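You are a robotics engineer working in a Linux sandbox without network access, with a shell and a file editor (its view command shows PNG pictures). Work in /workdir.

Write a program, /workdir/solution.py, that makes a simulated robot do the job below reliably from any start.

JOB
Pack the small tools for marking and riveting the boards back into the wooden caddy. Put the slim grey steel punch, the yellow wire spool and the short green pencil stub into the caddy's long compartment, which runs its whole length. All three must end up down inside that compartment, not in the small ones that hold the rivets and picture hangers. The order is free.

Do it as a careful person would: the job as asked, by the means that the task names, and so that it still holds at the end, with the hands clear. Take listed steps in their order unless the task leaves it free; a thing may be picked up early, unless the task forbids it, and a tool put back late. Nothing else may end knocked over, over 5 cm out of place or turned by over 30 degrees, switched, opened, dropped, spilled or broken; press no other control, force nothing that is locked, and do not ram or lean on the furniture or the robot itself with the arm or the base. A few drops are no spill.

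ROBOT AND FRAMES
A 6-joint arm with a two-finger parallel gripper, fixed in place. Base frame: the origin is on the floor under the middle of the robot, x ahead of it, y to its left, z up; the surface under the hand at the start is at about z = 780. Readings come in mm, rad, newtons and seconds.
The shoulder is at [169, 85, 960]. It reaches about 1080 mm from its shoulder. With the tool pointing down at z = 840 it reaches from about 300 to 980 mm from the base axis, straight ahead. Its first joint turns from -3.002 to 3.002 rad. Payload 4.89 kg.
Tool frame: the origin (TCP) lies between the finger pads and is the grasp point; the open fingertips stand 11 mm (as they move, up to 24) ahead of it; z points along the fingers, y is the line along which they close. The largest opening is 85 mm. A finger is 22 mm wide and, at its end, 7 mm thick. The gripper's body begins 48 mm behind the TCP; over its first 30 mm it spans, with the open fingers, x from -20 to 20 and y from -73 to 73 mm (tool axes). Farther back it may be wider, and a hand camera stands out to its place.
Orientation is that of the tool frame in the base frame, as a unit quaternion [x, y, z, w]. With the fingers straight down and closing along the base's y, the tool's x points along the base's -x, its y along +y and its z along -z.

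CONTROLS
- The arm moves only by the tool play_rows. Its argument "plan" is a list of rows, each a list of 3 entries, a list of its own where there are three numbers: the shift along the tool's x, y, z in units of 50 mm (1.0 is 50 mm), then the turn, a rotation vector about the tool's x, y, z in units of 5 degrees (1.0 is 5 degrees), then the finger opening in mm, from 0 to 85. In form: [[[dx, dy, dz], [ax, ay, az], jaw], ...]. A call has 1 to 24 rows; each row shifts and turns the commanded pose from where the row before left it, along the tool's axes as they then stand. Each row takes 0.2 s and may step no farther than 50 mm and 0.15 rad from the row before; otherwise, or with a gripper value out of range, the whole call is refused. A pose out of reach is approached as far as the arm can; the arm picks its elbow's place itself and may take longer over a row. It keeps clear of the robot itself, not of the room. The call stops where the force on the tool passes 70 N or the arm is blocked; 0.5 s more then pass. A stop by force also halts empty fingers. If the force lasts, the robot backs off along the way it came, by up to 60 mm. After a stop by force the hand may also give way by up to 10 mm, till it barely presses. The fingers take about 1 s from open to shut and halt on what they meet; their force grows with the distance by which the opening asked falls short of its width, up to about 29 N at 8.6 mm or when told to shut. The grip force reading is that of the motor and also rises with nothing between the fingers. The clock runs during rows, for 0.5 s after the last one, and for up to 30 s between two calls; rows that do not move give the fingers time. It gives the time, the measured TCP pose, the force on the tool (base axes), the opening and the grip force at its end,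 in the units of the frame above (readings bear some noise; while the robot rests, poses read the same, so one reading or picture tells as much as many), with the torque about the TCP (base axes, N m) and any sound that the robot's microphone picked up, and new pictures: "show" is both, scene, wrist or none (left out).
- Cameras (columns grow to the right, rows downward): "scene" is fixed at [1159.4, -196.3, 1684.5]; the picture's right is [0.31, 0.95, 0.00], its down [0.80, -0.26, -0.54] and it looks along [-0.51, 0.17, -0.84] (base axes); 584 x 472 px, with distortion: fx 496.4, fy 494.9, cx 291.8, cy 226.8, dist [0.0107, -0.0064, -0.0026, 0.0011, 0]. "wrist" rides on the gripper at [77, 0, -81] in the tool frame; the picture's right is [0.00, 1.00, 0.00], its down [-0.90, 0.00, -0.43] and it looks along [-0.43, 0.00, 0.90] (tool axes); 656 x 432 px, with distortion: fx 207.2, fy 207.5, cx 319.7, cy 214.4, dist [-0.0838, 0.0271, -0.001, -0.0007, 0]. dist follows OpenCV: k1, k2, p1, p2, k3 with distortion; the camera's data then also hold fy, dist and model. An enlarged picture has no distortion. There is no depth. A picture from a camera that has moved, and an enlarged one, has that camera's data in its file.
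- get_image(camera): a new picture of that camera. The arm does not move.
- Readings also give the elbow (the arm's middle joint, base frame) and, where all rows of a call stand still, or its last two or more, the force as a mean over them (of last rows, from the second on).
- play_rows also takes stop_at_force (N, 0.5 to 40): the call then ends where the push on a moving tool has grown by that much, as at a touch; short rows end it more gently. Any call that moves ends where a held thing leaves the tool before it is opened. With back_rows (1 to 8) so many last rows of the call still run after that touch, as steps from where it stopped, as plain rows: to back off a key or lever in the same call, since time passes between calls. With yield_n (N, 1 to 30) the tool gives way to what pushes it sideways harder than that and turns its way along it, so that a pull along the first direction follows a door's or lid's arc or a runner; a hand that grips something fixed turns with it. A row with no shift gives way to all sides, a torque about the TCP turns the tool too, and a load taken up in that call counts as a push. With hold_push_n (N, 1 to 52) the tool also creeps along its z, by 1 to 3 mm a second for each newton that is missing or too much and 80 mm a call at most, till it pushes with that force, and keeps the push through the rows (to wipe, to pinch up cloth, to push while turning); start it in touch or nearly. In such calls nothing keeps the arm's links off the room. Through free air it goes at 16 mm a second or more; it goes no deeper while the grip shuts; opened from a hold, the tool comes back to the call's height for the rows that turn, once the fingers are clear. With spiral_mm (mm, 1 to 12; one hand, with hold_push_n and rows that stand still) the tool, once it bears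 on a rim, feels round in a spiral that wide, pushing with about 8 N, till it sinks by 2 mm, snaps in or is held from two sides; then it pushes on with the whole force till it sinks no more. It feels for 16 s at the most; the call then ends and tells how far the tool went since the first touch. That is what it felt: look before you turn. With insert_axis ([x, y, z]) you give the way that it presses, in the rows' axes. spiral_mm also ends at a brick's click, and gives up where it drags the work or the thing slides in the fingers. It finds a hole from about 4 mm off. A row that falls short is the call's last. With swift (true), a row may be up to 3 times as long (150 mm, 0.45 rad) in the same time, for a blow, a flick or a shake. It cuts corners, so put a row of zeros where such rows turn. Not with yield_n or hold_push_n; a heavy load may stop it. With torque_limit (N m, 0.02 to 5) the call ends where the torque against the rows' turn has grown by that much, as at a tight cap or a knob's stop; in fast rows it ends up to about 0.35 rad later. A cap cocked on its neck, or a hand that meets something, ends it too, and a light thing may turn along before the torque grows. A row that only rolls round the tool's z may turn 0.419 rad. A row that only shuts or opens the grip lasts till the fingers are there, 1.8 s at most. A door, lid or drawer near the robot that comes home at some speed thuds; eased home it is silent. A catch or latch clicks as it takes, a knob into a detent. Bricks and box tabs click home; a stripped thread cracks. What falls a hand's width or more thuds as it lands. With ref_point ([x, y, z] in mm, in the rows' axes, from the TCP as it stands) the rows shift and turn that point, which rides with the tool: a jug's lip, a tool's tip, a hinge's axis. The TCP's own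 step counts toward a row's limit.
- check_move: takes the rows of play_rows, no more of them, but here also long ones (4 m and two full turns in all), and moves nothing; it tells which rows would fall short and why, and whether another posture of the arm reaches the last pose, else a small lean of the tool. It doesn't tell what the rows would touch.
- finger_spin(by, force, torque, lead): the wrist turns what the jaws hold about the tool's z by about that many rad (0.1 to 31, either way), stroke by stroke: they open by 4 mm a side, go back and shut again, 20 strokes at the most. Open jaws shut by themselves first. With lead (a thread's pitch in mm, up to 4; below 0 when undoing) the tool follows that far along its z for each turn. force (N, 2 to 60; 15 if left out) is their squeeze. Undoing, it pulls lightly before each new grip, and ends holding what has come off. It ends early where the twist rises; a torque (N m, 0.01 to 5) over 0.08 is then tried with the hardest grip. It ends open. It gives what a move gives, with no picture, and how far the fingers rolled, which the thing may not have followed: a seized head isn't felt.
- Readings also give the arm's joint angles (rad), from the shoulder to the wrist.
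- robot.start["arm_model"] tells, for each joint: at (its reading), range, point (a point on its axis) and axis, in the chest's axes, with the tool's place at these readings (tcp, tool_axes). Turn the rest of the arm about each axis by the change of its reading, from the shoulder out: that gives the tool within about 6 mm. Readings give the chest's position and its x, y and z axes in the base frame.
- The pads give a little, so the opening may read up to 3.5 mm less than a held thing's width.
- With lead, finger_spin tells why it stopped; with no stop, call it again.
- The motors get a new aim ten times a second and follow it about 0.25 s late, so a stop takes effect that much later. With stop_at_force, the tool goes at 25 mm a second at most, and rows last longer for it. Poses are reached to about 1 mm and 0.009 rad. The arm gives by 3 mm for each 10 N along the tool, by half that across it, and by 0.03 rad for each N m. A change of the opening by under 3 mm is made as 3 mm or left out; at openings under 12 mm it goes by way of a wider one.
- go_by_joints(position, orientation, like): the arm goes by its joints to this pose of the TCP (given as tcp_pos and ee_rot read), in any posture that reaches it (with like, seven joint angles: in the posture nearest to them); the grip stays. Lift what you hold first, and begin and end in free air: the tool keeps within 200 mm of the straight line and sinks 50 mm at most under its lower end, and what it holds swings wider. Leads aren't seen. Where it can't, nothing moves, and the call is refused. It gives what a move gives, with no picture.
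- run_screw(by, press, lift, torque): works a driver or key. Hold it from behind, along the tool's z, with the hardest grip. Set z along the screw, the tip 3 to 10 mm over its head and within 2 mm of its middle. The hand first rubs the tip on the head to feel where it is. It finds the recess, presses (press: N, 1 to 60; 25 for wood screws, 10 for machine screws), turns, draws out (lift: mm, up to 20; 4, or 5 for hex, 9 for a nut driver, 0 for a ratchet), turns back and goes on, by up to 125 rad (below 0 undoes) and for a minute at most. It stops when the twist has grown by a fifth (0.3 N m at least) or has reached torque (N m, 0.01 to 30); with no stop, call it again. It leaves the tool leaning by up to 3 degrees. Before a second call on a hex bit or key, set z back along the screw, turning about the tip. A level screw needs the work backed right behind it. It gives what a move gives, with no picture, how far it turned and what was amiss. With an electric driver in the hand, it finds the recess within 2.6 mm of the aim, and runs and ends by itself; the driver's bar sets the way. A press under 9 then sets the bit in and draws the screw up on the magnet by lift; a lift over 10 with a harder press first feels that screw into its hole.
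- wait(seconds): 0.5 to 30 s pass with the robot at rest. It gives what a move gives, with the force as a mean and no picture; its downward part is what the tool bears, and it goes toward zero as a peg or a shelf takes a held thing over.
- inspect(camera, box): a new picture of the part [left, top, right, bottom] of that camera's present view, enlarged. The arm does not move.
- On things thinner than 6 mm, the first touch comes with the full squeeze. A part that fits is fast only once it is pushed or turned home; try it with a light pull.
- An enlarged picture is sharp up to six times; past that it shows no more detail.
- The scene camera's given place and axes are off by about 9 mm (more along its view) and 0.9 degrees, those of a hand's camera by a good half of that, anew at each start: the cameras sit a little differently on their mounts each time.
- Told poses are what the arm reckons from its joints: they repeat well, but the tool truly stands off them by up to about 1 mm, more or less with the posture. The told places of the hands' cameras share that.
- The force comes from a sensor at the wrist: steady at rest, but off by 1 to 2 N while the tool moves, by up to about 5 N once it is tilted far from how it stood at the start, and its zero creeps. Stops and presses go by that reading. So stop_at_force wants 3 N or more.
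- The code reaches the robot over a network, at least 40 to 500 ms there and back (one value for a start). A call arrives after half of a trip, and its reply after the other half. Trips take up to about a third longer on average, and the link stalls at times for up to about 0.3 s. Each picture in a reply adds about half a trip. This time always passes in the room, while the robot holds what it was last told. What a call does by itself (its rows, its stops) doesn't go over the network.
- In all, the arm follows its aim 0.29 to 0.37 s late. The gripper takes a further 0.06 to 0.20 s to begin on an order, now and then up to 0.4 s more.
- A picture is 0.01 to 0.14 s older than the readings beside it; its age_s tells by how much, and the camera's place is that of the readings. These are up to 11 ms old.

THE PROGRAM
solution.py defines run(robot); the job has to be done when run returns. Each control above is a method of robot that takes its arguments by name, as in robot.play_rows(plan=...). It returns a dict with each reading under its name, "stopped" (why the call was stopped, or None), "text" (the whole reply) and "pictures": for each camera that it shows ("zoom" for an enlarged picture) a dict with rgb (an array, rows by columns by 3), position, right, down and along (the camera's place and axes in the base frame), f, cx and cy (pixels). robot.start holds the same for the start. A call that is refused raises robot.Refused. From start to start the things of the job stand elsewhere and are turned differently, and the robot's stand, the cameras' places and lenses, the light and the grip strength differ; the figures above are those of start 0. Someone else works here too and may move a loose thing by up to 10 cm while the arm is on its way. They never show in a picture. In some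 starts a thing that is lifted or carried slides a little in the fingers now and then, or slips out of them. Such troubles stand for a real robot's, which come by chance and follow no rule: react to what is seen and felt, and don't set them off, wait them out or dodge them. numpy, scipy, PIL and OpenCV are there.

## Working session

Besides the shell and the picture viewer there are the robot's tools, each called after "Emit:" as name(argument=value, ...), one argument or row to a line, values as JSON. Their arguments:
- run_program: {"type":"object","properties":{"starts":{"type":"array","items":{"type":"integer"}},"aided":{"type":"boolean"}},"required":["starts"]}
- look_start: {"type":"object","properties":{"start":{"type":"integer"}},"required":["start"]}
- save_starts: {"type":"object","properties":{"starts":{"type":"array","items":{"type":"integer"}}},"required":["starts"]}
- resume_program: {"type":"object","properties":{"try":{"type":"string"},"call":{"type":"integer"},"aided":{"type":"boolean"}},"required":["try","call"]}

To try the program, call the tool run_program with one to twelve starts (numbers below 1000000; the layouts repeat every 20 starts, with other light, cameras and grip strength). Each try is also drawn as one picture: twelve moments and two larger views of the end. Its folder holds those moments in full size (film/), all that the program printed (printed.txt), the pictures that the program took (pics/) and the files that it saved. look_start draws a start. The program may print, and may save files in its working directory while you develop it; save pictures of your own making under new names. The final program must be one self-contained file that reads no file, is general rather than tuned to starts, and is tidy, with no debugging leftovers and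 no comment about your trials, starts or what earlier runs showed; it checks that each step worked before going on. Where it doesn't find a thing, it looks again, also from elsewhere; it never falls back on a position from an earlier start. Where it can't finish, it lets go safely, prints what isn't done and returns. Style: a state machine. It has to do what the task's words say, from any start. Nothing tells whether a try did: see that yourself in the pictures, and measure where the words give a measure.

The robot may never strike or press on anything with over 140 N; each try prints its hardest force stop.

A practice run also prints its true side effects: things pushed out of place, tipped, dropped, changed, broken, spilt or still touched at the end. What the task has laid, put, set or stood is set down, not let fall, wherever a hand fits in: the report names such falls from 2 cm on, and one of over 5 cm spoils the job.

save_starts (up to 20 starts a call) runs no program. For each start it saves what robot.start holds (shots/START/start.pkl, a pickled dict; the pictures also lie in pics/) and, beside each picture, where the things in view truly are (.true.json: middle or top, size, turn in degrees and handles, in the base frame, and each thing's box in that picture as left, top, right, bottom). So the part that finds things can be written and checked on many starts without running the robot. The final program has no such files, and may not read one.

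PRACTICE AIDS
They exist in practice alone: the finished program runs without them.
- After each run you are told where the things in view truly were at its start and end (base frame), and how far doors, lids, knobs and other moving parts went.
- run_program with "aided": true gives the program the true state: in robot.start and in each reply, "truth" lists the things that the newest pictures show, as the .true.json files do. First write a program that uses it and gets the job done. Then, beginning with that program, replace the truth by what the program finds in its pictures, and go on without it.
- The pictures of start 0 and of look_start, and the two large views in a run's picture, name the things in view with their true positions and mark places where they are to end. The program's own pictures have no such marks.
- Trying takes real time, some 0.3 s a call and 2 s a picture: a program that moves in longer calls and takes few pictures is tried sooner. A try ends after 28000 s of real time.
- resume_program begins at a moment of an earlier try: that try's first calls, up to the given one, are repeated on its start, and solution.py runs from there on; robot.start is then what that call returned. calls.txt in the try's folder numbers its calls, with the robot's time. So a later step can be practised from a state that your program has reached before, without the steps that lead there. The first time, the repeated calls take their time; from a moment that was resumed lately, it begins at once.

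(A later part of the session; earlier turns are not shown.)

View /tmp/m.png

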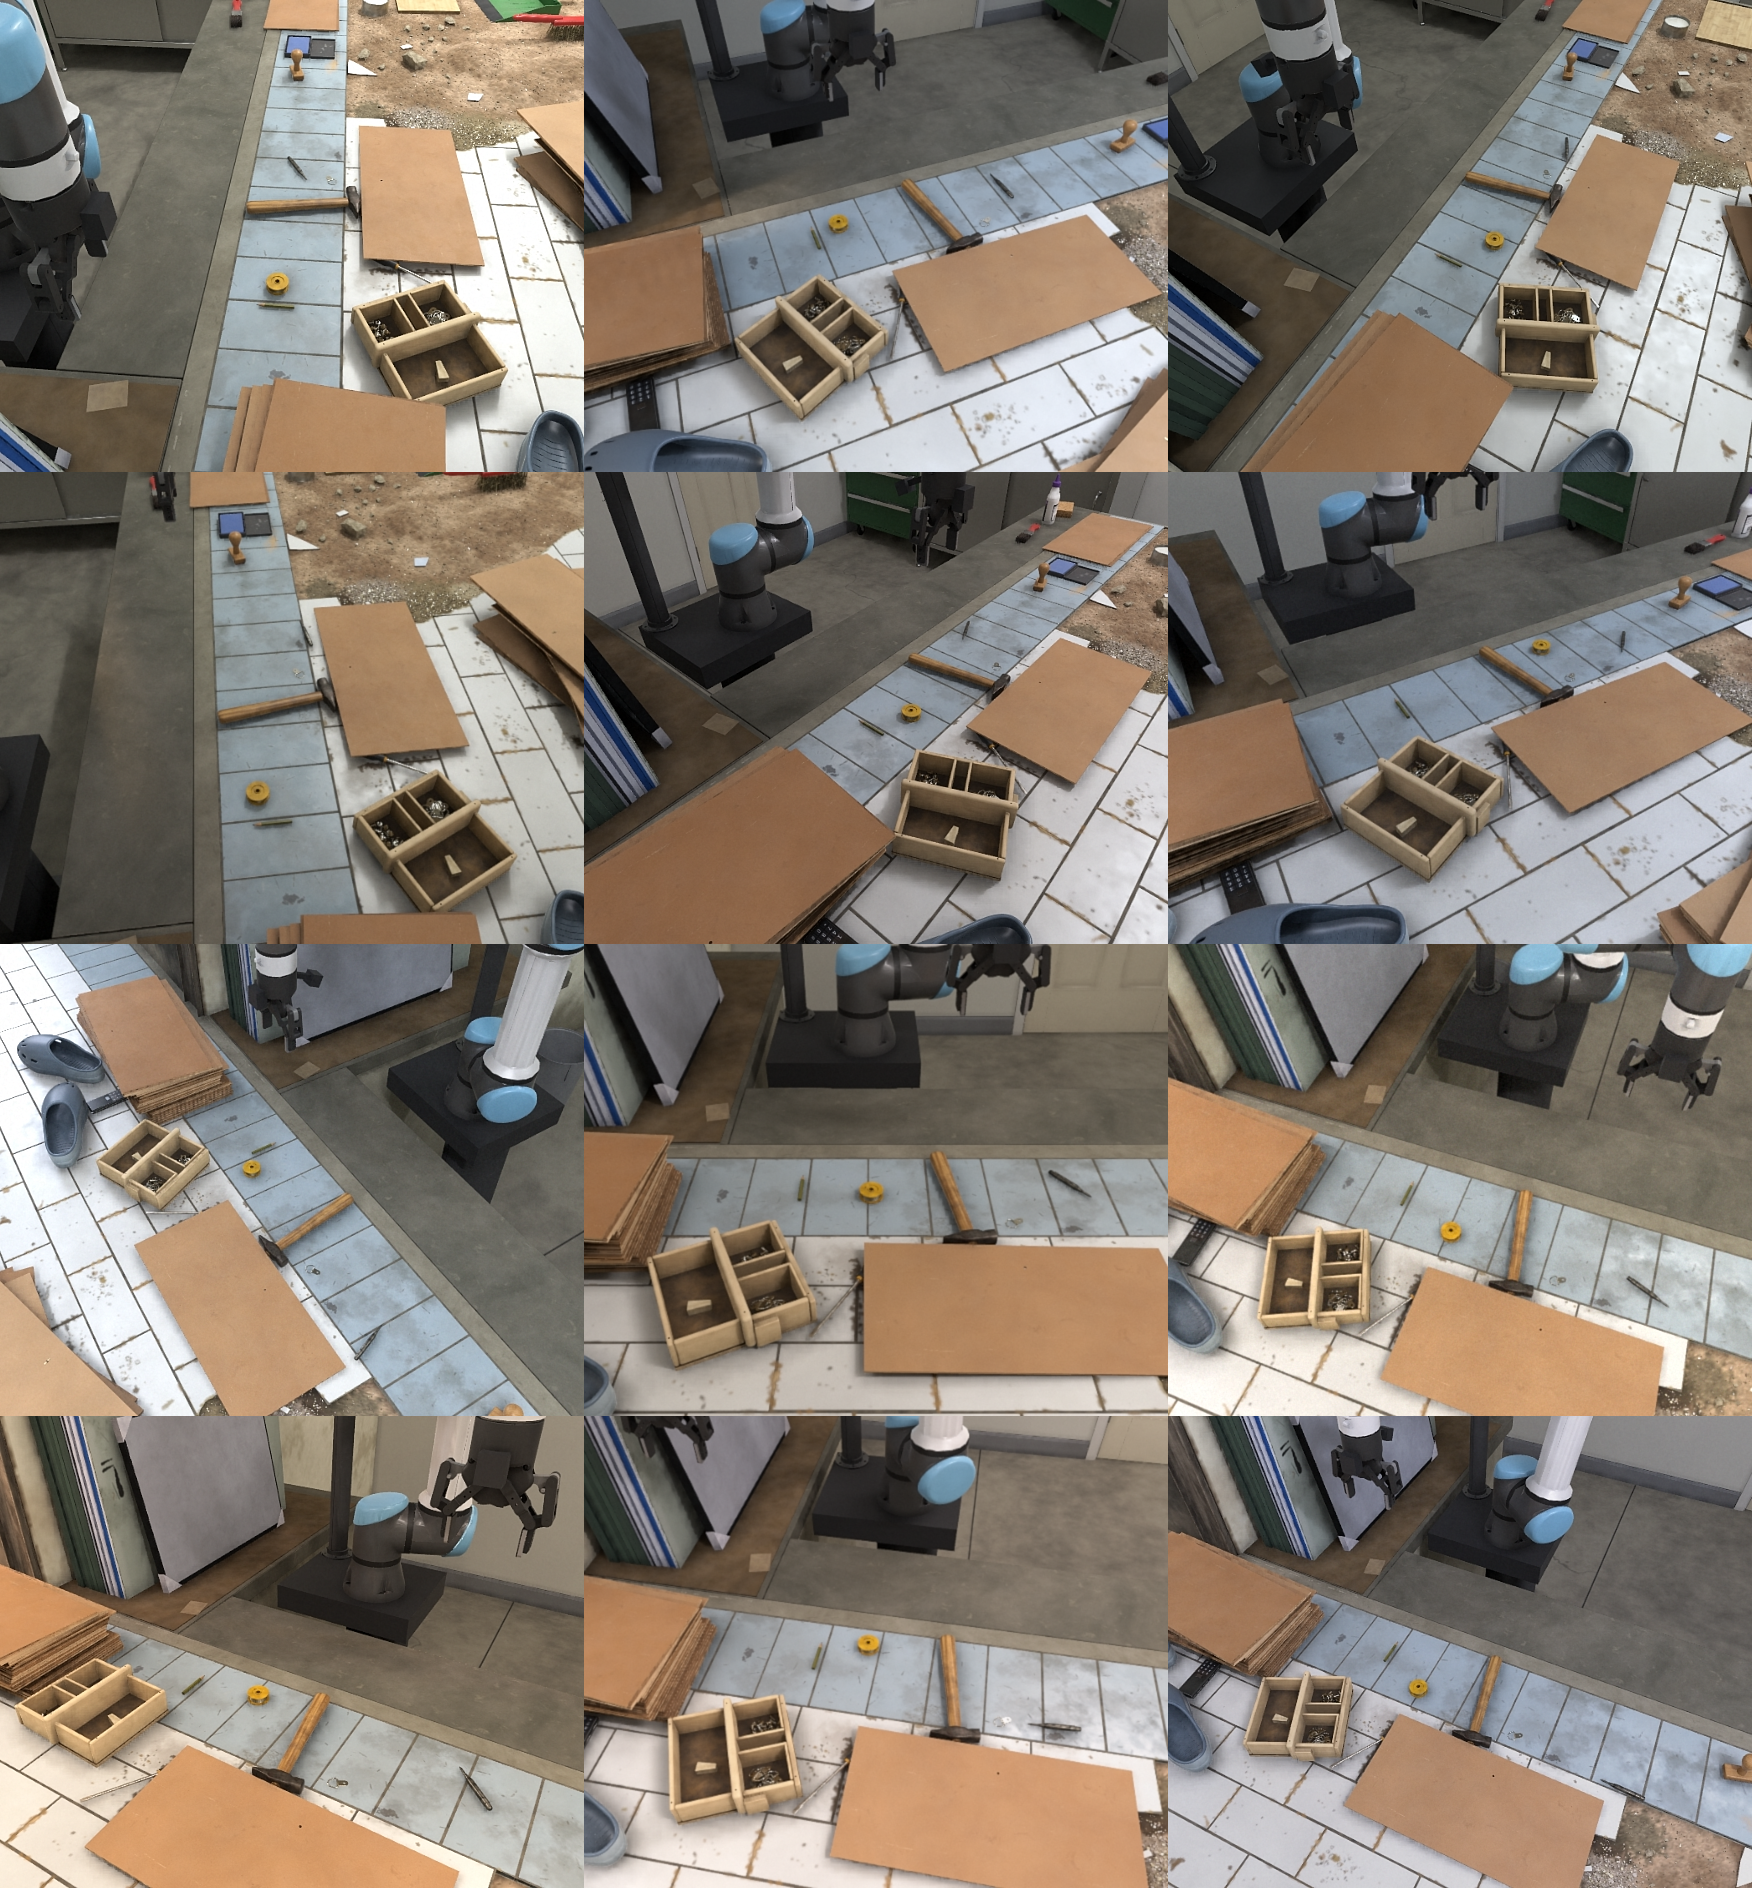

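Emit:
look_start(
  start=17,
)

```text
t: 0.0
tcp_pos: [521.6, 320.1, 1157.2]
ee_rot: [0.0, 1.0, 0.0, 0.001]
contact_force: [0.0, 0.0, 0.0]
wrist_torque: [0.0, 0.0, 0.0]
gripper_width: 85.2
grasp_force: 0.1
joint angles: [0.367, 0.127, 0.0, 1.4, 1.527, 1.573, 0.367]
elbow: [108.0, 26.0, 1382.0]
chest position: [-0.0, 0.0, 959.9]
chest axes: [[1.0, -0.0002, 0.0], [0.0002, 1.0, 0.0], [0.0, 0.0, 1.0]]
pictures: runs/002_start17/pics/000_scene.png, runs/002_start17/pics/000_wrist.png
```

```bash
cd /workdir && python3 -c "
import json
for c in ('wrist','scene'):
    for t in json.load(open(f'shots/17/pics/000_{c}.true.json'))['things']: print(c,t)
" | cut -c1-220
```

```text
wrist {'name': 'nail punch', 'centre': [572.0, 387.0, 785.0], 'size': [90.0, 9.0, 9.0], 'yaw': -135.0, 'tilt': 6, 'foot_top_z': [780.0, 790.0], 'box': [338, 160, 365, 189]}
wrist {'name': 'wire spool', 'centre': [551.0, -21.0, 788.0], 'size': [41.0, 41.0, 16.0], 'yaw': 96.0, 'tilt': 0, 'foot_top_z': [780.0, 796.0], 'box': [157, 156, 179, 177]}
wrist {'name': 'pencil stub', 'centre': [581.0, -150.0, 783.0], 'size': [7.0, 7.0, 64.0], 'yaw': -90.0, 'tilt': 90, 'foot_top_z': [778.0, 788.0], 'box': [115, 164, 130, 192]}
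wrist {'name': 'picture hanger', 'centre': [663.0, 207.0, 781.0], 'size': [11.0, 18.0, 3.0], 'yaw': -150.0, 'tilt': 0, 'foot_top_z': [780.0, 783.0]}
wrist {'name': 'picture hanger ring', 'centre': [671.0, 193.0, 781.0], 'moves': 'turns', 'axis': [-0.87, -0.5, 0.0], 'pivot': [667.0, 201.0, 781.0], 'now': -2.9, 'shut_open': [0.0, 100.0]}
wrist {'name': 'hammer', 'centre': [613.0, 105.0, 792.0], 'size': [234.0, 84.0, 24.0], 'yaw': -171.0, 'tilt': 2, 'foot_top_z': [778.0, 805.0], 'handles': [[568.0, 99.0, 791.0]], 'box': [203, 139, 259, 238]}
scene {'name': 'nail punch', 'centre': [572.0, 387.0, 785.0], 'size': [90.0, 9.0, 9.0], 'yaw': -135.0, 'tilt': 6, 'foot_top_z': [780.0, 790.0], 'box': [459, 350, 493, 395]}
scene {'name': 'wire spool', 'centre': [551.0, -21.0, 788.0], 'size': [41.0, 41.0, 16.0], 'yaw': 96.0, 'tilt': 0, 'foot_top_z': [780.0, 796.0], 'box': [248, 269, 269, 289]}
scene {'name': 'pencil stub', 'centre': [581.0, -150.0, 783.0], 'size': [7.0, 7.0, 64.0], 'yaw': -90.0, 'tilt': 90, 'foot_top_z': [778.0, 788.0], 'box': [182, 259, 205, 279]}
scene {'name': 'picture hanger', 'centre': [663.0, 207.0, 781.0], 'size': [11.0, 18.0, 3.0], 'yaw': -150.0, 'tilt': 0, 'foot_top_z': [780.0, 783.0], 'box': [336, 363, 348, 370]}
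scene {'name': 'picture hanger ring', 'centre': [671.0, 193.0, 781.0], 'moves': 'turns', 'axis': [-0.87, -0.5, 0.0], 'pivot': [667.0, 201.0, 781.0], 'now': -2.9, 'shut_open': [0.0, 100.0], 'box': [327, 362, 339, 372]}
scene {'name': 'hammer', 'centre': [613.0, 105.0, 792.0], 'size': [234.0, 84.0, 24.0], 'yaw': -171.0, 'tilt': 2, 'foot_top_z': [778.0, 805.0], 'handles': [[568.0, 99.0, 791.0]], 'box': [252, 277, 330, 379]}
```

View /workdir/runs/002_start17/pics/000_scene.png

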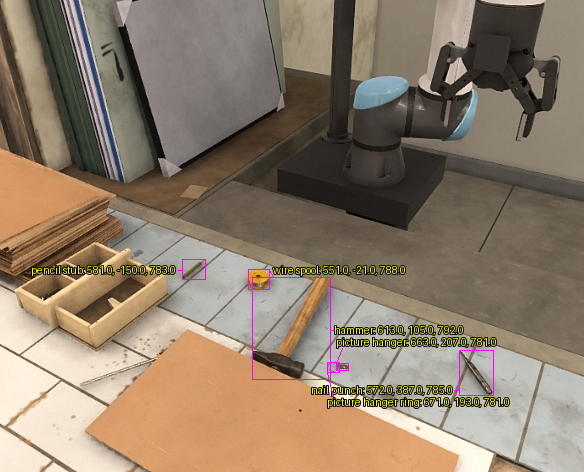

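```bash
mkdir -p /workdir/dev && cd /workdir && cat > dev/base.py <<'EOF'
import numpy as np, pickle, time
from scipy.spatial.transform import Rotation as Rot
def down(yaw):
    return Rot.from_euler('z', yaw, degrees=True) * Rot.from_quat([0,1,0,0])
class Arm:
    def __init__(s, robot):
        s.r=robot; s.last=robot.start; s.jaw=85.; s.log=[]
    def pose(s): return np.array(s.last['tcp_pos'],float), Rot.from_quat(s.last['ee_rot'])
    def rows(s,p1,R1,jaw,step=40,turn=0.13):
        p,R=s.pose(); p1=np.array(p1,float)
        rv=(R.inv()*R1).as_rotvec()
        n=int(max(1,np.ceil(np.linalg.norm(p1-p)/step),np.ceil(np.linalg.norm(rv)/turn)))
        out=[]
        for i in range(n):
            Ri=R*Rot.from_rotvec(rv*i/n)
            out.append([list(map(float,Ri.inv().apply((p1-p)/n)/50)),list(map(float,np.degrees(rv/n)/5)),float(jaw)])
        return out
    def move(s,p1,R1,jaw=None,step=40,**kw):
        if jaw is not None: s.jaw=jaw
        rows=s.rows(p1,R1,s.jaw,step)
        while rows:
            s.last=s.r.play_rows(plan=rows[:24],**kw); rows=rows[24:]
            if s.last['stopped']: break
        p,R=s.pose()
        print('move',np.round(p1,1),'->',p,'err',np.round(p-p1,1),round(np.degrees((R.inv()*R1).magnitude()),2),'t',s.last['t'],s.last['stopped'],s.last['contact_force'],s.last['gripper_width'],s.last['joint angles'])
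        return s.last
    def pic(s,tag,cam='wrist',box=None):
        r=s.r.get_image(camera=cam) if box is None else s.r.inspect(camera=cam,box=box)
        s.log.append((tag,r))
        return r
    def save(s):
        pickle.dump(s.log,open('log.pkl','wb'))
EOF
cat dev/base.py > solution.py; cat >> solution.py <<'EOF'
def run(robot):
    a=Arm(robot)
    c=np.array([830,-173.])
    a.move([650,-100,1050],down(0))
    r=a.pic('a'); print(r['text']); print(r.keys()); print(r.get('truth'))
    a.move([860,-173,1000],down(0))
    r=a.pic('b'); print(r.get('truth'))
    r=a.pic('bz',box=[220,40,420,240]); print(r['text']); print({k:(v.shape if k=='rgb' else v) for k,v in r['pictures']['zoom'].items()})
    r=a.pic('bz2',box=[0,0,656,432]); print({k:(v.shape if k=='rgb' else v) for k,v in r['pictures']['zoom'].items()})
    R=down(24)
    a.move([849+60*.9135,-216+60*.407,900],R)
    r=a.pic('c'); print(r.get('truth'))
    r=a.pic('cz',box=[200,0,520,260])
    a.move([800,-225,900],R,jaw=8)
    a.move([800,-225,900],R,jaw=8)
    r=a.pic('d')
    r=a.pic('ds','scene')
    a.move([700,-100,900],down(17),jaw=8)
    r=a.pic('e')
    r=a.pic('es','scene')
    r=a.pic('esz','scene',box=[170,120,330,280])
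    a.move([600,-40,900],down(0),jaw=85)
    r=a.pic('f')
    a.move([680,354,900],down(0),jaw=85)
    r=a.pic('g')
    r=a.pic('gz',box=[240,140,400,300])
    a.save()
EOF
```

```text
(no output)
```

Emit:
run_program(
  starts=[0],
  aided=true,
)

```text
start 0: the program ran to its end; ended at 18 s after 22 calls; force stops 0; side effects: none; picture: runs/003_start0/film.png
truly, at the start (base frame, mm): nail punch middle [676.0, 354.0, 785.0], turned -117.0 degrees; caddy tool compartment top [849.0, -216.0, 787.0], turned -66.0 degrees; wire spool middle [553.0, 23.0, 788.0], turned -115.0 degrees; pencil stub middle [581.0, -100.0, 783.0], turned -90.0 degrees; blank board middle [652.0, -539.0, 873.0], turned -94.0 degrees; blank board middle [671.0, -541.0, 885.0], turned -93.0 degrees; punched board middle [689.0, -540.0, 897.0], turned -97.0 degrees; punched board middle [690.0, -537.0, 894.0], turned -96.0 degrees; blank board middle [671.0, -542.0, 882.0], turned -93.0 degrees; punched board middle [684.0, -541.0, 888.0], turned -93.0 degrees; blank board middle [673.0, -543.0, 879.0], turned -92.0 degrees; punched board middle [695.0, -539.0, 891.0], turned -95.0 degrees; blank board middle [678.0, -548.0, 852.0], turned -91.0 degrees; blank board middle [681.0, -547.0, 846.0], turned -92.0 degrees; blank board middle [683.0, -547.0, 844.0], turned -91.0 degrees; blank board middle [689.0, -546.0, 841.0], turned -91.0 degrees
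truly, at the end (base frame, mm): nail punch middle [676.0, 354.0, 785.0], turned -117.0 degrees; caddy tool compartment top [849.0, -216.0, 787.0], turned -66.0 degrees; wire spool middle [553.0, 23.0, 788.0], turned -115.0 degrees; pencil stub middle [581.0, -100.0, 783.0], turned -90.0 degrees; picture hanger middle [663.0, 257.0, 781.0], turned -150.0 degrees; picture hanger ring middle [671.0, 243.0, 781.0], turned to -2.9 degrees (shut 0.0, open 100.0); hammer middle [613.0, 155.0, 792.0], turned -171.0 degrees; work board middle [842.0, 235.0, 789.0], turned -89.0 degrees; tile shard middle [862.0, 467.0, 775.0], turned -90.0 degrees; mortar crumb middle [787.0, 559.0, 776.0], turned -90.0 degrees; mortar crumb middle [750.0, 585.0, 775.0], turned -90.0 degrees; screwdriver middle [819.0, -10.0, 789.0], turned -31.0 degrees; rubber stamp middle [560.0, 690.0, 819.0], turned -75.0 degrees; tile shard middle [741.0, 753.0, 775.0], turned -90.0 degrees; mortar lump middle [795.0, 759.0, 778.0], turned -90.0 degrees
truly, parts that move: picture hanger ring turns from 0 (shut) to 100 (open) degrees: 29.5 at the start, 29.5 to 29.5 on the way, 29.5 at the end; picture hanger ring turns from 0 (shut) to 100 (open) degrees: 26.7 at the start, 26.7 to 26.7 on the way, 26.7 at the end; picture hanger ring turns from 0 (shut) to 100 (open) degrees: 5.9 at the start, 5.9 to 5.9 on the way, 5.9 at the end; picture hanger ring turns from 0 (shut) to 100 (open) degrees: -7.6 at the start, -7.6 to -7.6 on the way, -7.6 at the end; picture hanger ring turns from 0 (shut) to 100 (open) degrees: 18.8 at the start, 18.8 to 18.8 on the way, 18.8 at the end; picture hanger ring turns from 0 (shut) to 100 (open) degrees: 26.6 at the start, 26.6 to 26.6 on the way, 26.6 at the end;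 picture hanger ring turns from 0 (shut) to 100 (open) degrees: 1.1 at the start, 1.1 to 1.1 on the way, 1.1 at the end; picture hanger ring turns from 0 (shut) to 100 (open) degrees: 26.7 at the start, -2.9 to 26.7 on the way, -2.9 at the end
tre': [830.0, -173.0, 812.0], 'size': [191.0, 187.0, 65.0], 'yaw': -66.0, 'tilt': 0, 'foot_top_z': [780.0, 845.0], 'handles': [[830.0, -171.0, 837.0]]}, {'name': 'picture hanger', 'centre': [875.0, -130.0, 790.0], 'size': [11.0, 18.0, 3.0], 'yaw': -138.0, 'tilt': 161, 'foot_top_z': [785.0, 795.0]}, {'name': 'picture hanger', 'centre': [850.0, -136.0, 795.0], 'size': [11.0, 18.0, 3.0], 'yaw': 162.0, 'tilt': 139, 'foot_top_z': [787.0, 802.0]}, {'name': 'picture hanger ring', 'centre': [854.0, -123.0, 801.0], 'moves': 'turns', 'axis': [-0.94, 0.31, -0.13], 'pivot': [851.0, -131.0, 799.0], 'now': 29.5, 'shut_open': [0.0, 100.0]}, {'name': 'picture hanger', 'centre': [854.0, -130.0, 797.0], 'size': [11.0, 18.0, 3.0], 'yaw': -106.0, 'tilt': 158, 'foot_top_z': [792.0, 801.0]}, {'name': 'picture hanger', 'centre': [857.0, -135.0, 788.0], 'size': [11.0, 18.0, 3.0], 'yaw': -86.0, 'tilt': 173, 'foot_top_z': [785.0, 790.0]}, {'name': 'picture hanger', 'centre': [854.0, -122.0, 796.0], 'size': [11.0, 18.0, 3.0], 'yaw': 166.0, 'tilt': 147, 'foot_top_z': [789.0, 803.0]}, {'name': 'picture hanger', 'centre': [869.0, -110.0, 798.0], 'size': [11.0, 18.0, 3.0], 'yaw': -90.0, 'tilt': 172, 'foot_top_z': [795.0, 800.0]}, {'name': 'picture hanger ring', 'centre': [856.0, -107.0, 800.0], 'moves': 'turns', 'axis': [-0.93, 0.23, -0.28], 'pivot': [854.0, -116.0, 800.0], 'now': 26.7, 'shut_open': [0.0, 100.0]}, {'name': 'picture hanger ring', 'centre': [862.0, -108.0, 796.0], 'moves': 'turns', 'axis': [-0.91, 0.41, -0.06], 'pivot': [859.0, -116.0, 797.0], 'now':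 26.6, 'shut_open': [0.0, 100.0]}, {'name': 'picture hanger', 'centre': [864.0, -110.0, 794.0], 'size': [11.0, 18.0, 3.0], 'yaw': 83.0, 'tilt': 3, 'foot_top_z': [792.0, 796.0]}]
move [ 800 -225  900] -> [ 799.5 -224.5  899.6] err [-0.5  0.5 -0.4] 0.46 t 8.8 None [0.5, 0.3, 0.6] 8.2 [-0.471, 0.75, 0.0, 1.159, 1.913, 1.566, -0.89]
move [ 800 -225  900] -> [ 800.7 -224.7  900. ] err [0.7 0.3 0. ] 0.32 t 9.7 None [0.0, 0.4, 0.5] 8.2 [-0.468, 0.757, 0.0, 1.141, 1.899, 1.576, -0.887]
move [ 700 -100  900] -> [ 700.4 -100.2  900.6] err [ 0.4 -0.2  0.6] 0.25 t 12.0 None [0.2, -0.1, 0.6] 8.2 [-0.365, 0.475, 0.0, 1.618, 2.091, 1.569, -0.66]
move [600 -40 900] -> [600.2 -39.1 900.5] err [0.2 0.9 0.5] 0.32 t 14.5 None [-0.3, 0.0, 0.4] 84.7 [-0.321, 0.255, 0.0, 1.939, 2.192, 1.574, -0.321]
move [680 354 900] -> [680.8 353.3 901.1] err [ 0.8 -0.7  1.1] 0.11 t 17.7 None [-0.5, -0.2, -0.3] 84.7 [0.328, 0.616, 0.0, 1.384, 1.998, 1.569, 0.328]
```

```bash
cd /workdir && ls runs/003_start0 runs/003_start0/pics && cut -c1-330 runs/003_start0/printed.txt | head -60
```

```text
runs/003_start0:
calls.txt
film
film.png
log.pkl
pics
printed.txt
solution.py

runs/003_start0/pics:
000_scene.json
000_scene.png
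000_wrist.json
000_wrist.png
002_wrist.json
002_wrist.png
004_wrist.json
004_wrist.png
005_zoom.json
005_zoom.png
006_zoom.json
006_zoom.png
009_wrist.json
009_wrist.png
010_zoom.json
010_zoom.png
013_wrist.json
013_wrist.png
014_scene.json
014_scene.png
016_wrist.json
016_wrist.png
017_scene.json
017_scene.png
018_zoom.json
018_zoom.png
020_wrist.json
020_wrist.png
023_wrist.json
023_wrist.png
024_zoom.json
024_zoom.png
move [ 650 -100 1050] -> [ 649.9  -99.1 1050.3] err [-0.1  0.9  0.3] 0.16 t 2.3 None [-0.3, 0.7, 0.1] 85.3 [-0.393, 0.236, 0.0, 1.543, 1.778, 1.573, -0.393]
taken
dict_keys(['stopped', 'text', 'taken', 'truth', 'pictures'])
[{'name': 'nail punch', 'centre': [676.0, 354.0, 785.0], 'size': [90.0, 9.0, 9.0], 'yaw': -117.0, 'tilt': 6, 'foot_top_z': [780.0, 790.0]}, {'name': 'caddy tool compartment', 'top': [849.0, -216.0, 787.0], 'size': [82.0, 148.0], 'yaw': -66.0}, {'name': 'wire spool', 'centre': [553.0, 23.0, 788.0], 'size': [41.0, 41.0, 16.0], 'ya
move [ 860 -173 1000] -> [ 859.7 -172.7 1000.3] err [-0.3  0.3  0.3] 0.28 t 4.4 None [-0.3, 0.0, 0.0] 85.3 [-0.377, 0.838, 0.0, 0.738, 1.573, 1.571, -0.379]
[{'name': 'nail punch', 'centre': [676.0, 354.0, 785.0], 'size': [90.0, 9.0, 9.0], 'yaw': -117.0, 'tilt': 6, 'foot_top_z': [780.0, 790.0]}, {'name': 'caddy tool compartment', 'top': [849.0, -216.0, 787.0], 'size': [82.0, 148.0], 'yaw': -66.0}, {'name': 'wire spool', 'centre': [553.0, 23.0, 788.0], 'size': [41.0, 41.0, 16.0], 'ya
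2.08 times; it has an f, cx and cy of its own
{'position': array([ 782.8, -173.1, 1081.4]), 'right': array([-9.0e-04,  1.0e+00, -1.3e-03]), 'down': array([0.9023, 0.0014, 0.431 ]), 'along': array([ 4.310e-01, -8.000e-04, -9.023e-01]), 'f': 430.2, 'cx': 326.7, 'cy': 382.9, 'age_s': 0.036, 'rgb': (437, 656, 3)}
{'position': array([ 782.8, -173.2, 1081.3]), 'right': array([-9.0e-04,  1.0e+00, -1.4e-03]), 'down': array([0.9022, 0.0013, 0.4313]), 'along': array([ 4.313e-01, -9.000e-04, -9.022e-01]), 'f': 197.0, 'cx': 321.0, 'cy': 216.1, 'age_s': 0.025, 'rgb': (437, 656, 3)}
move [ 903.8 -191.6  900. ] -> [ 904.1 -191.9  900.5] err [ 0.3 -0.3  0.5] 0.26 t 6.5 None [0.0, 0.5, 0.6] 85.3 [-0.379, 1.03, 0.0, 0.634, 1.667, 1.569, -0.801]
[{'name': 'nail punch', 'centre': [676.0, 354.0, 785.0], 'size': [90.0, 9.0, 9.0], 'yaw': -117.0, 'tilt': 6, 'foot_top_z': [780.0, 790.0]}, {'name': 'caddy tool compartment', 'top': [849.0, -216.0, 787.0], 'size': [82.0, 148.0], 'yaw': -66.0}, {'name': 'wire spool', 'centre': [553.0, 23.0, 788.0], 'size': [41.0, 41.0, 16.0], 'ya
move [ 800 -225  900] -> [ 799.5 -224.5  899.6] err [-0.5  0.5 -0.4] 0.46 t 8.8 None [0.5, 0.3, 0.6] 8.2 [-0.471, 0.75, 0.0, 1.159, 1.913, 1.566, -0.89]
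move [ 800 -225  900] -> [ 800.7 -224.7  900. ] err [0.7 0.3 0. ] 0.32 t 9.7 None [0.0, 0.4, 0.5] 8.2 [-0.468, 0.757, 0.0, 1.141, 1.899, 1.576, -0.887]
move [ 700 -100  900] -> [ 700.4 -100.2  900.6] err [ 0.4 -0.2  0.6] 0.25 t 12.0 None [0.2, -0.1, 0.6] 8.2 [-0.365, 0.475, 0.0, 1.618, 2.091, 1.569, -0.66]
move [600 -40 900] -> [600.2 -39.1 900.5] err [0.2 0.9 0.5] 0.32 t 14.5 None [-0.3, 0.0, 0.4] 84.7 [-0.321, 0.255, 0.0, 1.939, 2.192, 1.574, -0.321]
move [680 354 900] -> [680.8 353.3 901.1] err [ 0.8 -0.7  1.1] 0.11 t 17.7 None [-0.5, -0.2, -0.3] 84.7 [0.328, 0.616, 0.0, 1.384, 1.998, 1.569, 0.328]
```

View /workdir/runs/003_start0/pics/005_zoom.png

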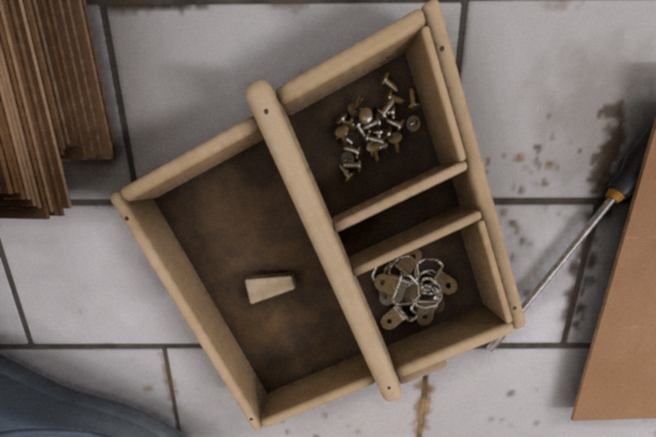

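```bash
cd /workdir && cat > dev/mont.py <<'EOF'
import sys,cv2,numpy as np
def mont(ims,cols,out,scale=1):
    ims=[cv2.imread(i) if isinstance(i,str) else i for i in ims]
    if scale!=1: ims=[cv2.resize(i,None,fx=scale,fy=scale,interpolation=cv2.INTER_AREA if scale<1 else cv2.INTER_CUBIC) for i in ims]
    h=max(i.shape[0] for i in ims); w=max(i.shape[1] for i in ims)
    rows=(len(ims)+cols-1)//cols
    o=np.zeros((rows*h,cols*w,3),np.uint8)
    for k,i in enumerate(ims):
        if i.ndim==2: i=np.dstack([i]*3)
        o[k//cols*h:k//cols*h+i.shape[0],k%cols*w:k%cols*w+i.shape[1]]=i
    cv2.imwrite(out,o)
if __name__=='__main__':
    mont(sys.argv[3:],int(sys.argv[1]),'/tmp/m.png',float(sys.argv[2]))
EOF
cd runs/003_start0/pics; python3 /workdir/dev/mont.py 2 1 002_wrist.png 010_zoom.png 013_wrist.png 018_zoom.png 020_wrist.png 024_zoom.png
```

```text
(no output)
```

View /tmp/m.png

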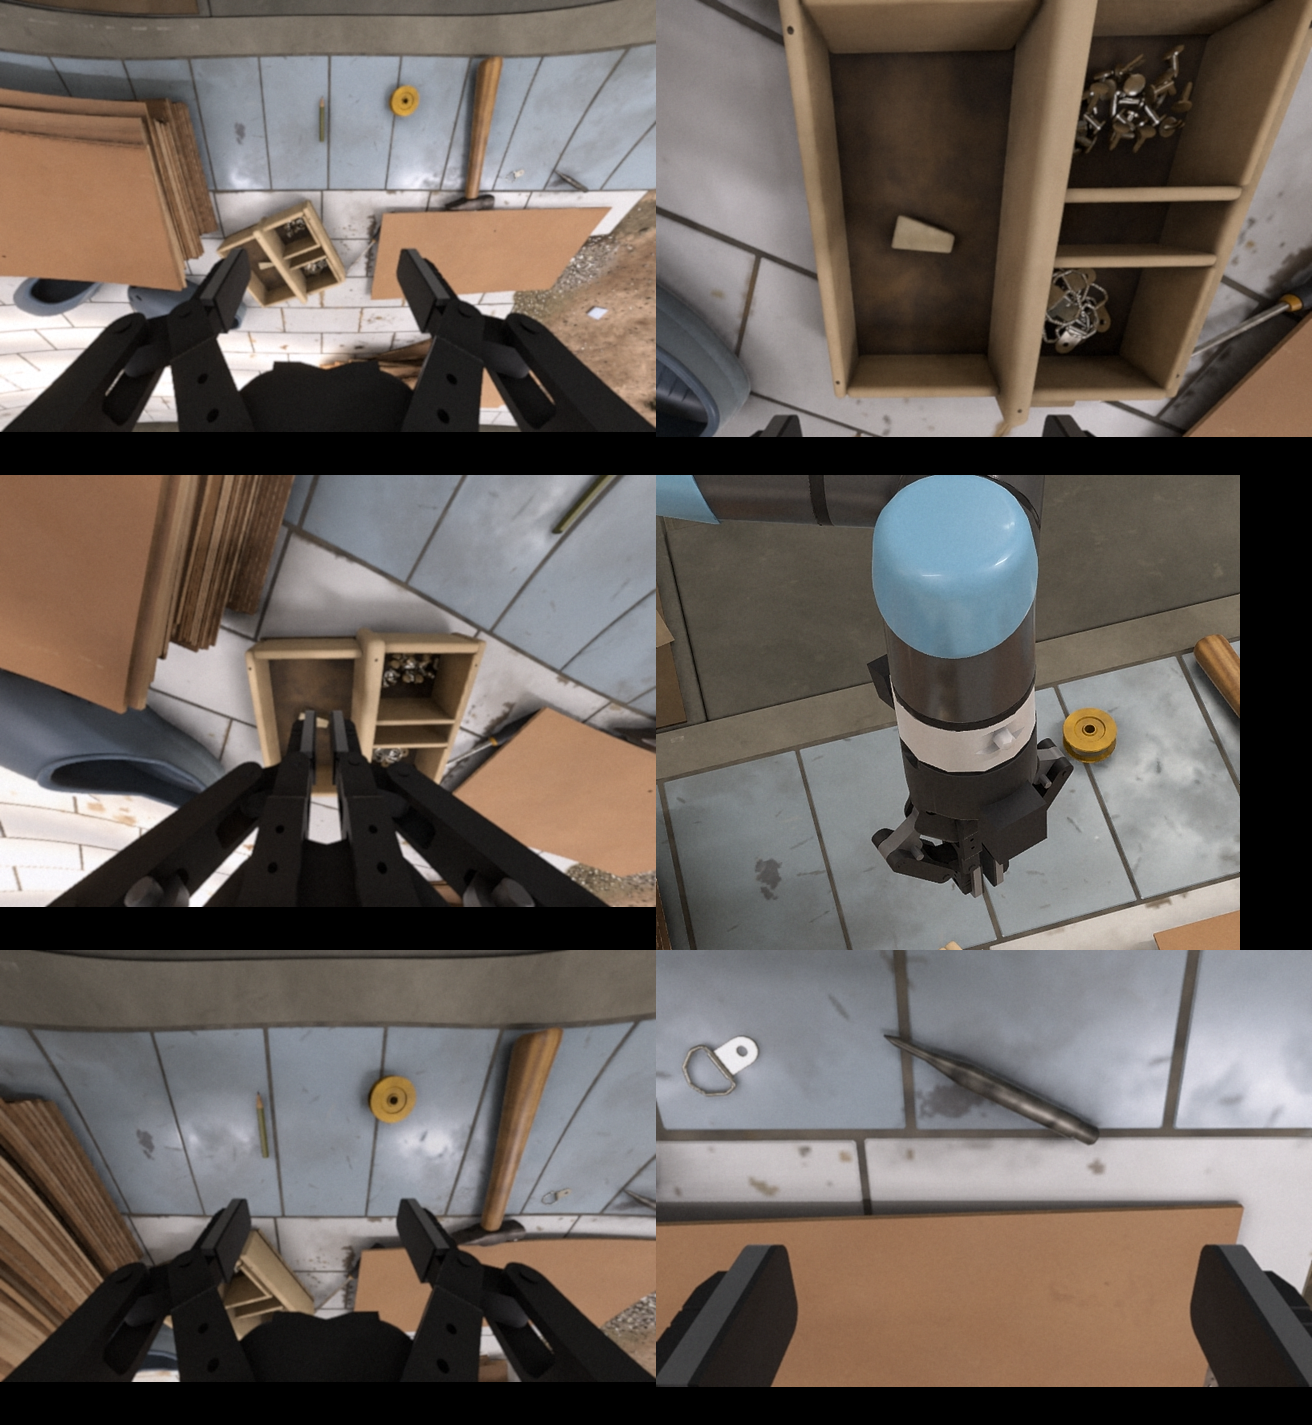

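```bash
cd /workdir && cat dev/base.py > solution.py; cat >> solution.py <<'EOF'
def run(robot):
    a=Arm(robot)
    s=robot.start['pictures']['scene']
    R=Rot.from_matrix(np.c_[s['along'],np.cross(s['down'],s['along']),s['down']])
    p=s['position']+s['along']*700+s['down']*40
    a.move([650,-100,1080],down(0))
    a.move(p,R)
    for j in (85,55,41,22,8,0):
        a.move(p,R,jaw=j); a.move(p,R,jaw=j)
        a.pic(f'grip{j}','scene',box=[222,160,362,280])
        a.pic(f'gripw{j}','wrist',box=[220,190,420,330])
    a.move([650,-100,1000],down(0),jaw=85)
    for k,(yaw,z) in enumerate([(0,950),(60,900),(120,950),(-60,950),(-110,880)]):
        R=down(yaw)
        a.move(np.array([620,0,z])-R.apply([60,0,0]),R)
        a.pic(f'cal{k}',box=[140,10,500,250])
    a.move([700,-100,1000],down(0),jaw=85)
    for k,(yaw,z,c) in enumerate([(24,950,[800,-185]),(24,950,[760,-290]),(24,930,[740,-110]),(-66,930,[830,-173]),(-130,930,[880,-150]),(-66,930,[790,-90]),(24,950,[830,-173]),(114,950,[850,-260])]):
        R=down(yaw)
        if k==7: a.move([800,-200,950],down(60))
        a.move(np.array([*c,z])-R.apply([77,0,0]),R)
        a.pic(f'cad{k}',box=[140,10,500,250])
    a.save()
EOF
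```

```text
(no output)
```

Emit:
run_program(
  starts=[0],
)

```text
start 0: the program ran to its end; ended at 65 s after 56 calls; force stops 0; side effects: none; picture: runs/004_start0/film.png
truly, at the start (base frame, mm): nail punch middle [676.0, 354.0, 785.0], turned -117.0 degrees; caddy tool compartment top [849.0, -216.0, 787.0], turned -66.0 degrees; wire spool middle [553.0, 23.0, 788.0], turned -115.0 degrees; pencil stub middle [581.0, -100.0, 783.0], turned -90.0 degrees; blank board middle [652.0, -539.0, 873.0], turned -94.0 degrees; blank board middle [671.0, -541.0, 885.0], turned -93.0 degrees; punched board middle [689.0, -540.0, 897.0], turned -97.0 degrees; punched board middle [690.0, -537.0, 894.0], turned -96.0 degrees; blank board middle [671.0, -542.0, 882.0], turned -93.0 degrees; punched board middle [684.0, -541.0, 888.0], turned -93.0 degrees; blank board middle [673.0, -543.0, 879.0], turned -92.0 degrees; punched board middle [695.0, -539.0, 891.0], turned -95.0 degrees; blank board middle [678.0, -548.0, 852.0], turned -91.0 degrees; blank board middle [681.0, -547.0, 846.0], turned -92.0 degrees; blank board middle [683.0, -547.0, 844.0], turned -91.0 degrees; blank board middle [689.0, -546.0, 841.0], turned -91.0 degrees
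truly, at the end (base frame, mm): nail punch middle [676.0, 354.0, 785.0], turned -117.0 degrees; caddy tool compartment top [849.0, -216.0, 787.0], turned -66.0 degrees; wire spool middle [553.0, 23.0, 788.0], turned -115.0 degrees; pencil stub middle [581.0, -100.0, 783.0], turned -90.0 degrees; wooden caddy middle [830.0, -173.0, 812.0], turned -66.0 degrees; wood offcut middle [851.0, -214.0, 793.0], turned -78.0 degrees; split rivet middle [765.0, -166.0, 794.0], turned -154.0 degrees; picture hanger middle [850.0, -136.0, 795.0], turned 162.0 degrees; picture hanger ring middle [854.0, -123.0, 801.0], turned to 29.5 degrees (shut 0.0, open 100.0); split rivet middle [779.0, -161.0, 790.0], turned 157.0 degrees; split rivet middle [772.0, -148.0, 794.0], turned 147.0 degrees; picture hanger middle [854.0, -130.0, 797.0], turned -106.0 degrees; picture hanger ring middle [848.0, -132.0, 794.0], turned to -7.6 degrees (shut 0.0, open 100.0); split rivet middle [771.0, -161.0, 790.0], turned 126.0 degrees; picture hanger ring middle [839.0, -125.0, 794.0], turned to 5.9 degrees (shut 0.0, open 100.0); picture hanger middle [854.0, -122.0, 796.0], turned 166.0 degrees
truly, parts that move: picture hanger ring turns from 0 (shut) to 100 (open) degrees: 29.5 at the start, 29.5 to 29.5 on the way, 29.5 at the end; picture hanger ring turns from 0 (shut) to 100 (open) degrees: 26.7 at the start, 26.7 to 26.7 on the way, 26.7 at the end; picture hanger ring turns from 0 (shut) to 100 (open) degrees: -2.9 at the start, -2.9 to -2.9 on the way, -2.9 at the end; picture hanger ring turns from 0 (shut) to 100 (open) degrees: -7.6 at the start, -7.6 to -7.6 on the way, -7.6 at the end; picture hanger ring turns from 0 (shut) to 100 (open) degrees: 18.8 at the start, 18.8 to 18.8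 on the way, 18.8 at the end; picture hanger ring turns from 0 (shut) to 100 (open) degrees: 26.6 at the start, 26.6 to 26.6 on the way, 26.6 at the end; picture hanger ring turns from 0 (shut) to 100 (open) degrees: 1.1 at the start, 1.1 to 1.1 on the way, 1.1 at the end; picture hanger ring turns from 0 (shut) to 100 (open) degrees: -6.9 at the start, -6.9 to -6.9 on the way, -6.9 at the end
4] err [-0.5  1.   0.4] 0.26 t 23.9 None [-0.1, 0.3, 0.3] 85.3 [-0.394, 0.267, 0.0, 1.635, 1.902, 1.567, -0.393]
move [680.   0. 950.] -> [681.   -1.  948.8] err [ 1.  -1.  -1.2] 0.43 t 26.1 None [-0.1, -0.1, 0.6] 85.3 [-0.22, 0.365, 0.0, 1.641, 2.002, 1.569, -0.218]
move [650.  52. 900.] -> [650.1  52.2 900.3] err [0.1 0.2 0.3] 0.36 t 28.9 None [0.7, 0.4, 0.5] 85.3 [-0.14, 0.36, 0.0, 1.792, 2.152, 1.574, -1.182]
move [590.  52. 950.] -> [589.9  52.3 949.2] err [-0.1  0.3 -0.8] 0.55 t 32.5 None [0.2, -0.6, 0.2] 85.3 [-0.159, 0.164, 0.0, 1.908, 2.08, 1.566, -2.257]
move [650. -52. 950.] -> [605.3  29.3 949.8] err [-44.7  81.3  -0.2] 135.87 t 35.8 None [0.5, 0.3, 0.1] 85.3 [-0.192, 0.197, 0.0, 1.864, 2.065, 1.574, -3.056]
move [599.5 -56.4 880. ] -> [605.3  29.2 949.8] err [ 5.8 85.6 69.8] 85.87 t 36.9 None [-0.1, 0.5, -0.4] 85.3 [-0.192, 0.197, 0.0, 1.864, 2.065, 1.574, -3.056]
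move [ 700 -100 1000] -> [ 700.2  -99.4 1000.8] err [0.2 0.6 0.8] 0.34 t 42.4 None [-0.4, 0.4, 1.2] 85.3 [-0.361, 0.384, 0.0, 1.475, 1.857, 1.574, -0.365]
move [ 870.3 -153.7  950. ] -> [ 870.5 -153.7  950. ] err [ 0.2 -0.   0. ] 0.15 t 44.3 None [0.3, 0.2, -0.3] 85.3 [-0.351, 0.867, 0.0, 0.812, 1.679, 1.569, -0.768]
move [ 830.3 -258.7  950. ] -> [ 829.9 -258.4  950.4] err [-0.4  0.3  0.4] 0.33 t 45.8 None [0.3, 0.0, 0.5] 85.3 [-0.49, 0.826, 0.0, 0.888, 1.717, 1.567, -0.906]
move [810.3 -78.7 930. ] -> [810.2 -78.8 929.2] err [-0.1 -0.1 -0.8] 0.35 t 47.6 None [-0.1, 0.1, 0.3] 85.3 [-0.283, 0.682, 0.0, 1.197, 1.883, 1.573, -0.705]
move [ 861.3 -243.3  930. ] -> [ 861.3 -244.4  930.2] err [-0.  -1.1  0.2] 0.33 t 51.1 None [-0.4, 0.7, -0.1] 85.3 [-0.456, 0.922, 0.0, 0.763, 1.679, 1.573, 0.695]
move [ 830.5 -209.   930. ] -> [ 831.  -207.7  929.3] err [ 0.5  1.3 -0.7] 0.33 t 53.9 None [0.0, -0.2, 0.3] 85.3 [-0.433, 0.798, 0.0, 0.991, 1.791, 1.569, 1.841]
move [ 821.3 -160.3  930. ] -> [ 820.5 -161.   931.1] err [-0.8 -0.7  1.1] 0.35 t 56.6 None [0.2, 0.1, -0.1] 85.3 [-0.382, 0.74, 0.0, 1.093, 1.834, 1.569, 0.766]
move [ 900.3 -141.7  950. ] -> [ 901.  -141.   948.4] err [ 0.7  0.7 -1.6] 0.31 t 60.1 None [-0.1, 0.1, -0.3] 85.3 [-0.323, 0.972, 0.0, 0.621, 1.59, 1.573, -0.74]
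move [ 800 -200  950] -> [ 799.7 -200.5  950.6] err [-0.3 -0.5  0.6] 0.34 t 62.0 None [0.1, 1.1, 0.3] 85.3 [-0.44, 0.698, 0.0, 1.114, 1.815, 1.574, -1.492]
move [ 818.7 -189.7  950. ] -> [ 819.2 -189.7  949.3] err [ 0.5 -0.  -0.7] 0.27 t 64.3 None [0.0, 0.8, 0.8] 85.3 [-0.415, 0.742, 0.0, 1.038, 1.782, 1.574, -2.409]
```

```bash
cd /workdir && cat > dev/vis0.py <<'EOF'
import numpy as np, cv2, pickle
def proj(c,P):
    P=np.asarray(P,float)-c['position']
    x=P@c['right']; y=P@c['down']; z=P@c['along']
    x=x/z;y=y/z
    if 'dist' in c:
        k1,k2,p1,p2,k3=c['dist']; r=x*x+y*y; g=1+k1*r+k2*r*r+k3*r**3
        x,y=x*g+2*p1*x*y+p2*(r+2*x*x),y*g+p1*(r+2*y*y)+2*p2*x*y
    return np.stack([c['cx']+c['f']*x,c['cy']+c.get('fy',c['f'])*y],-1)
def warp(c,O,U,V,w,h):
    u,v=np.meshgrid(np.arange(w),np.arange(h))
    m=proj(c,np.asarray(O)+u[...,None]*np.asarray(U)+v[...,None]*np.asarray(V)).astype(np.float32)
    return cv2.remap(np.ascontiguousarray(c['rgb'][...,::-1]),m[...,0],m[...,1],cv2.INTER_CUBIC)
EOF
python3 - <<'EOF'
import sys; sys.path.insert(0,'dev')
from vis0 import *; from mont import mont
L=dict(pickle.load(open('runs/004_start0/log.pkl','rb')))
s=pickle.load(open('shots/0/start.pkl','rb'))['pictures']['scene']
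p=s['position']+s['along']*700+s['down']*40
X,Y,Z=s['along'],np.cross(s['down'],s['along']),s['down']
ims=[]
for j in (85,55,41,22,8,0):
    c=L[f'grip{j}']['pictures']['zoom']
    k=3.4
    O=p-X*14-Y*85-Z*100
    im=warp(c,O,Y/k,Z/k,int(170*k),int(140*k))
    im=(255*(im/255.)**0.6).astype(np.uint8)
    for g in range(-80,81,10):
        cv2.line(im,(int((g+85)*k),0),(int((g+85)*k),999),(0,255,0) if g==0 else (0,160,255),1) if g%20==0 else None
        if g%20==0: cv2.putText(im,str(g),(int((g+85)*k)+2,12),0,.4,(0,255,255))
    for g in range(-100,41,20):
        cv2.line(im,(0,int((g+100)*k)),(999,int((g+100)*k)),(0,255,0) if g==0 else (0,160,255),1)
        cv2.putText(im,str(g),(2,int((g+100)*k)-2),0,.4,(0,255,255))
    ims.append(im)
mont(ims,3,'/tmp/m.png')
EOF
```

```text
(no output)
```

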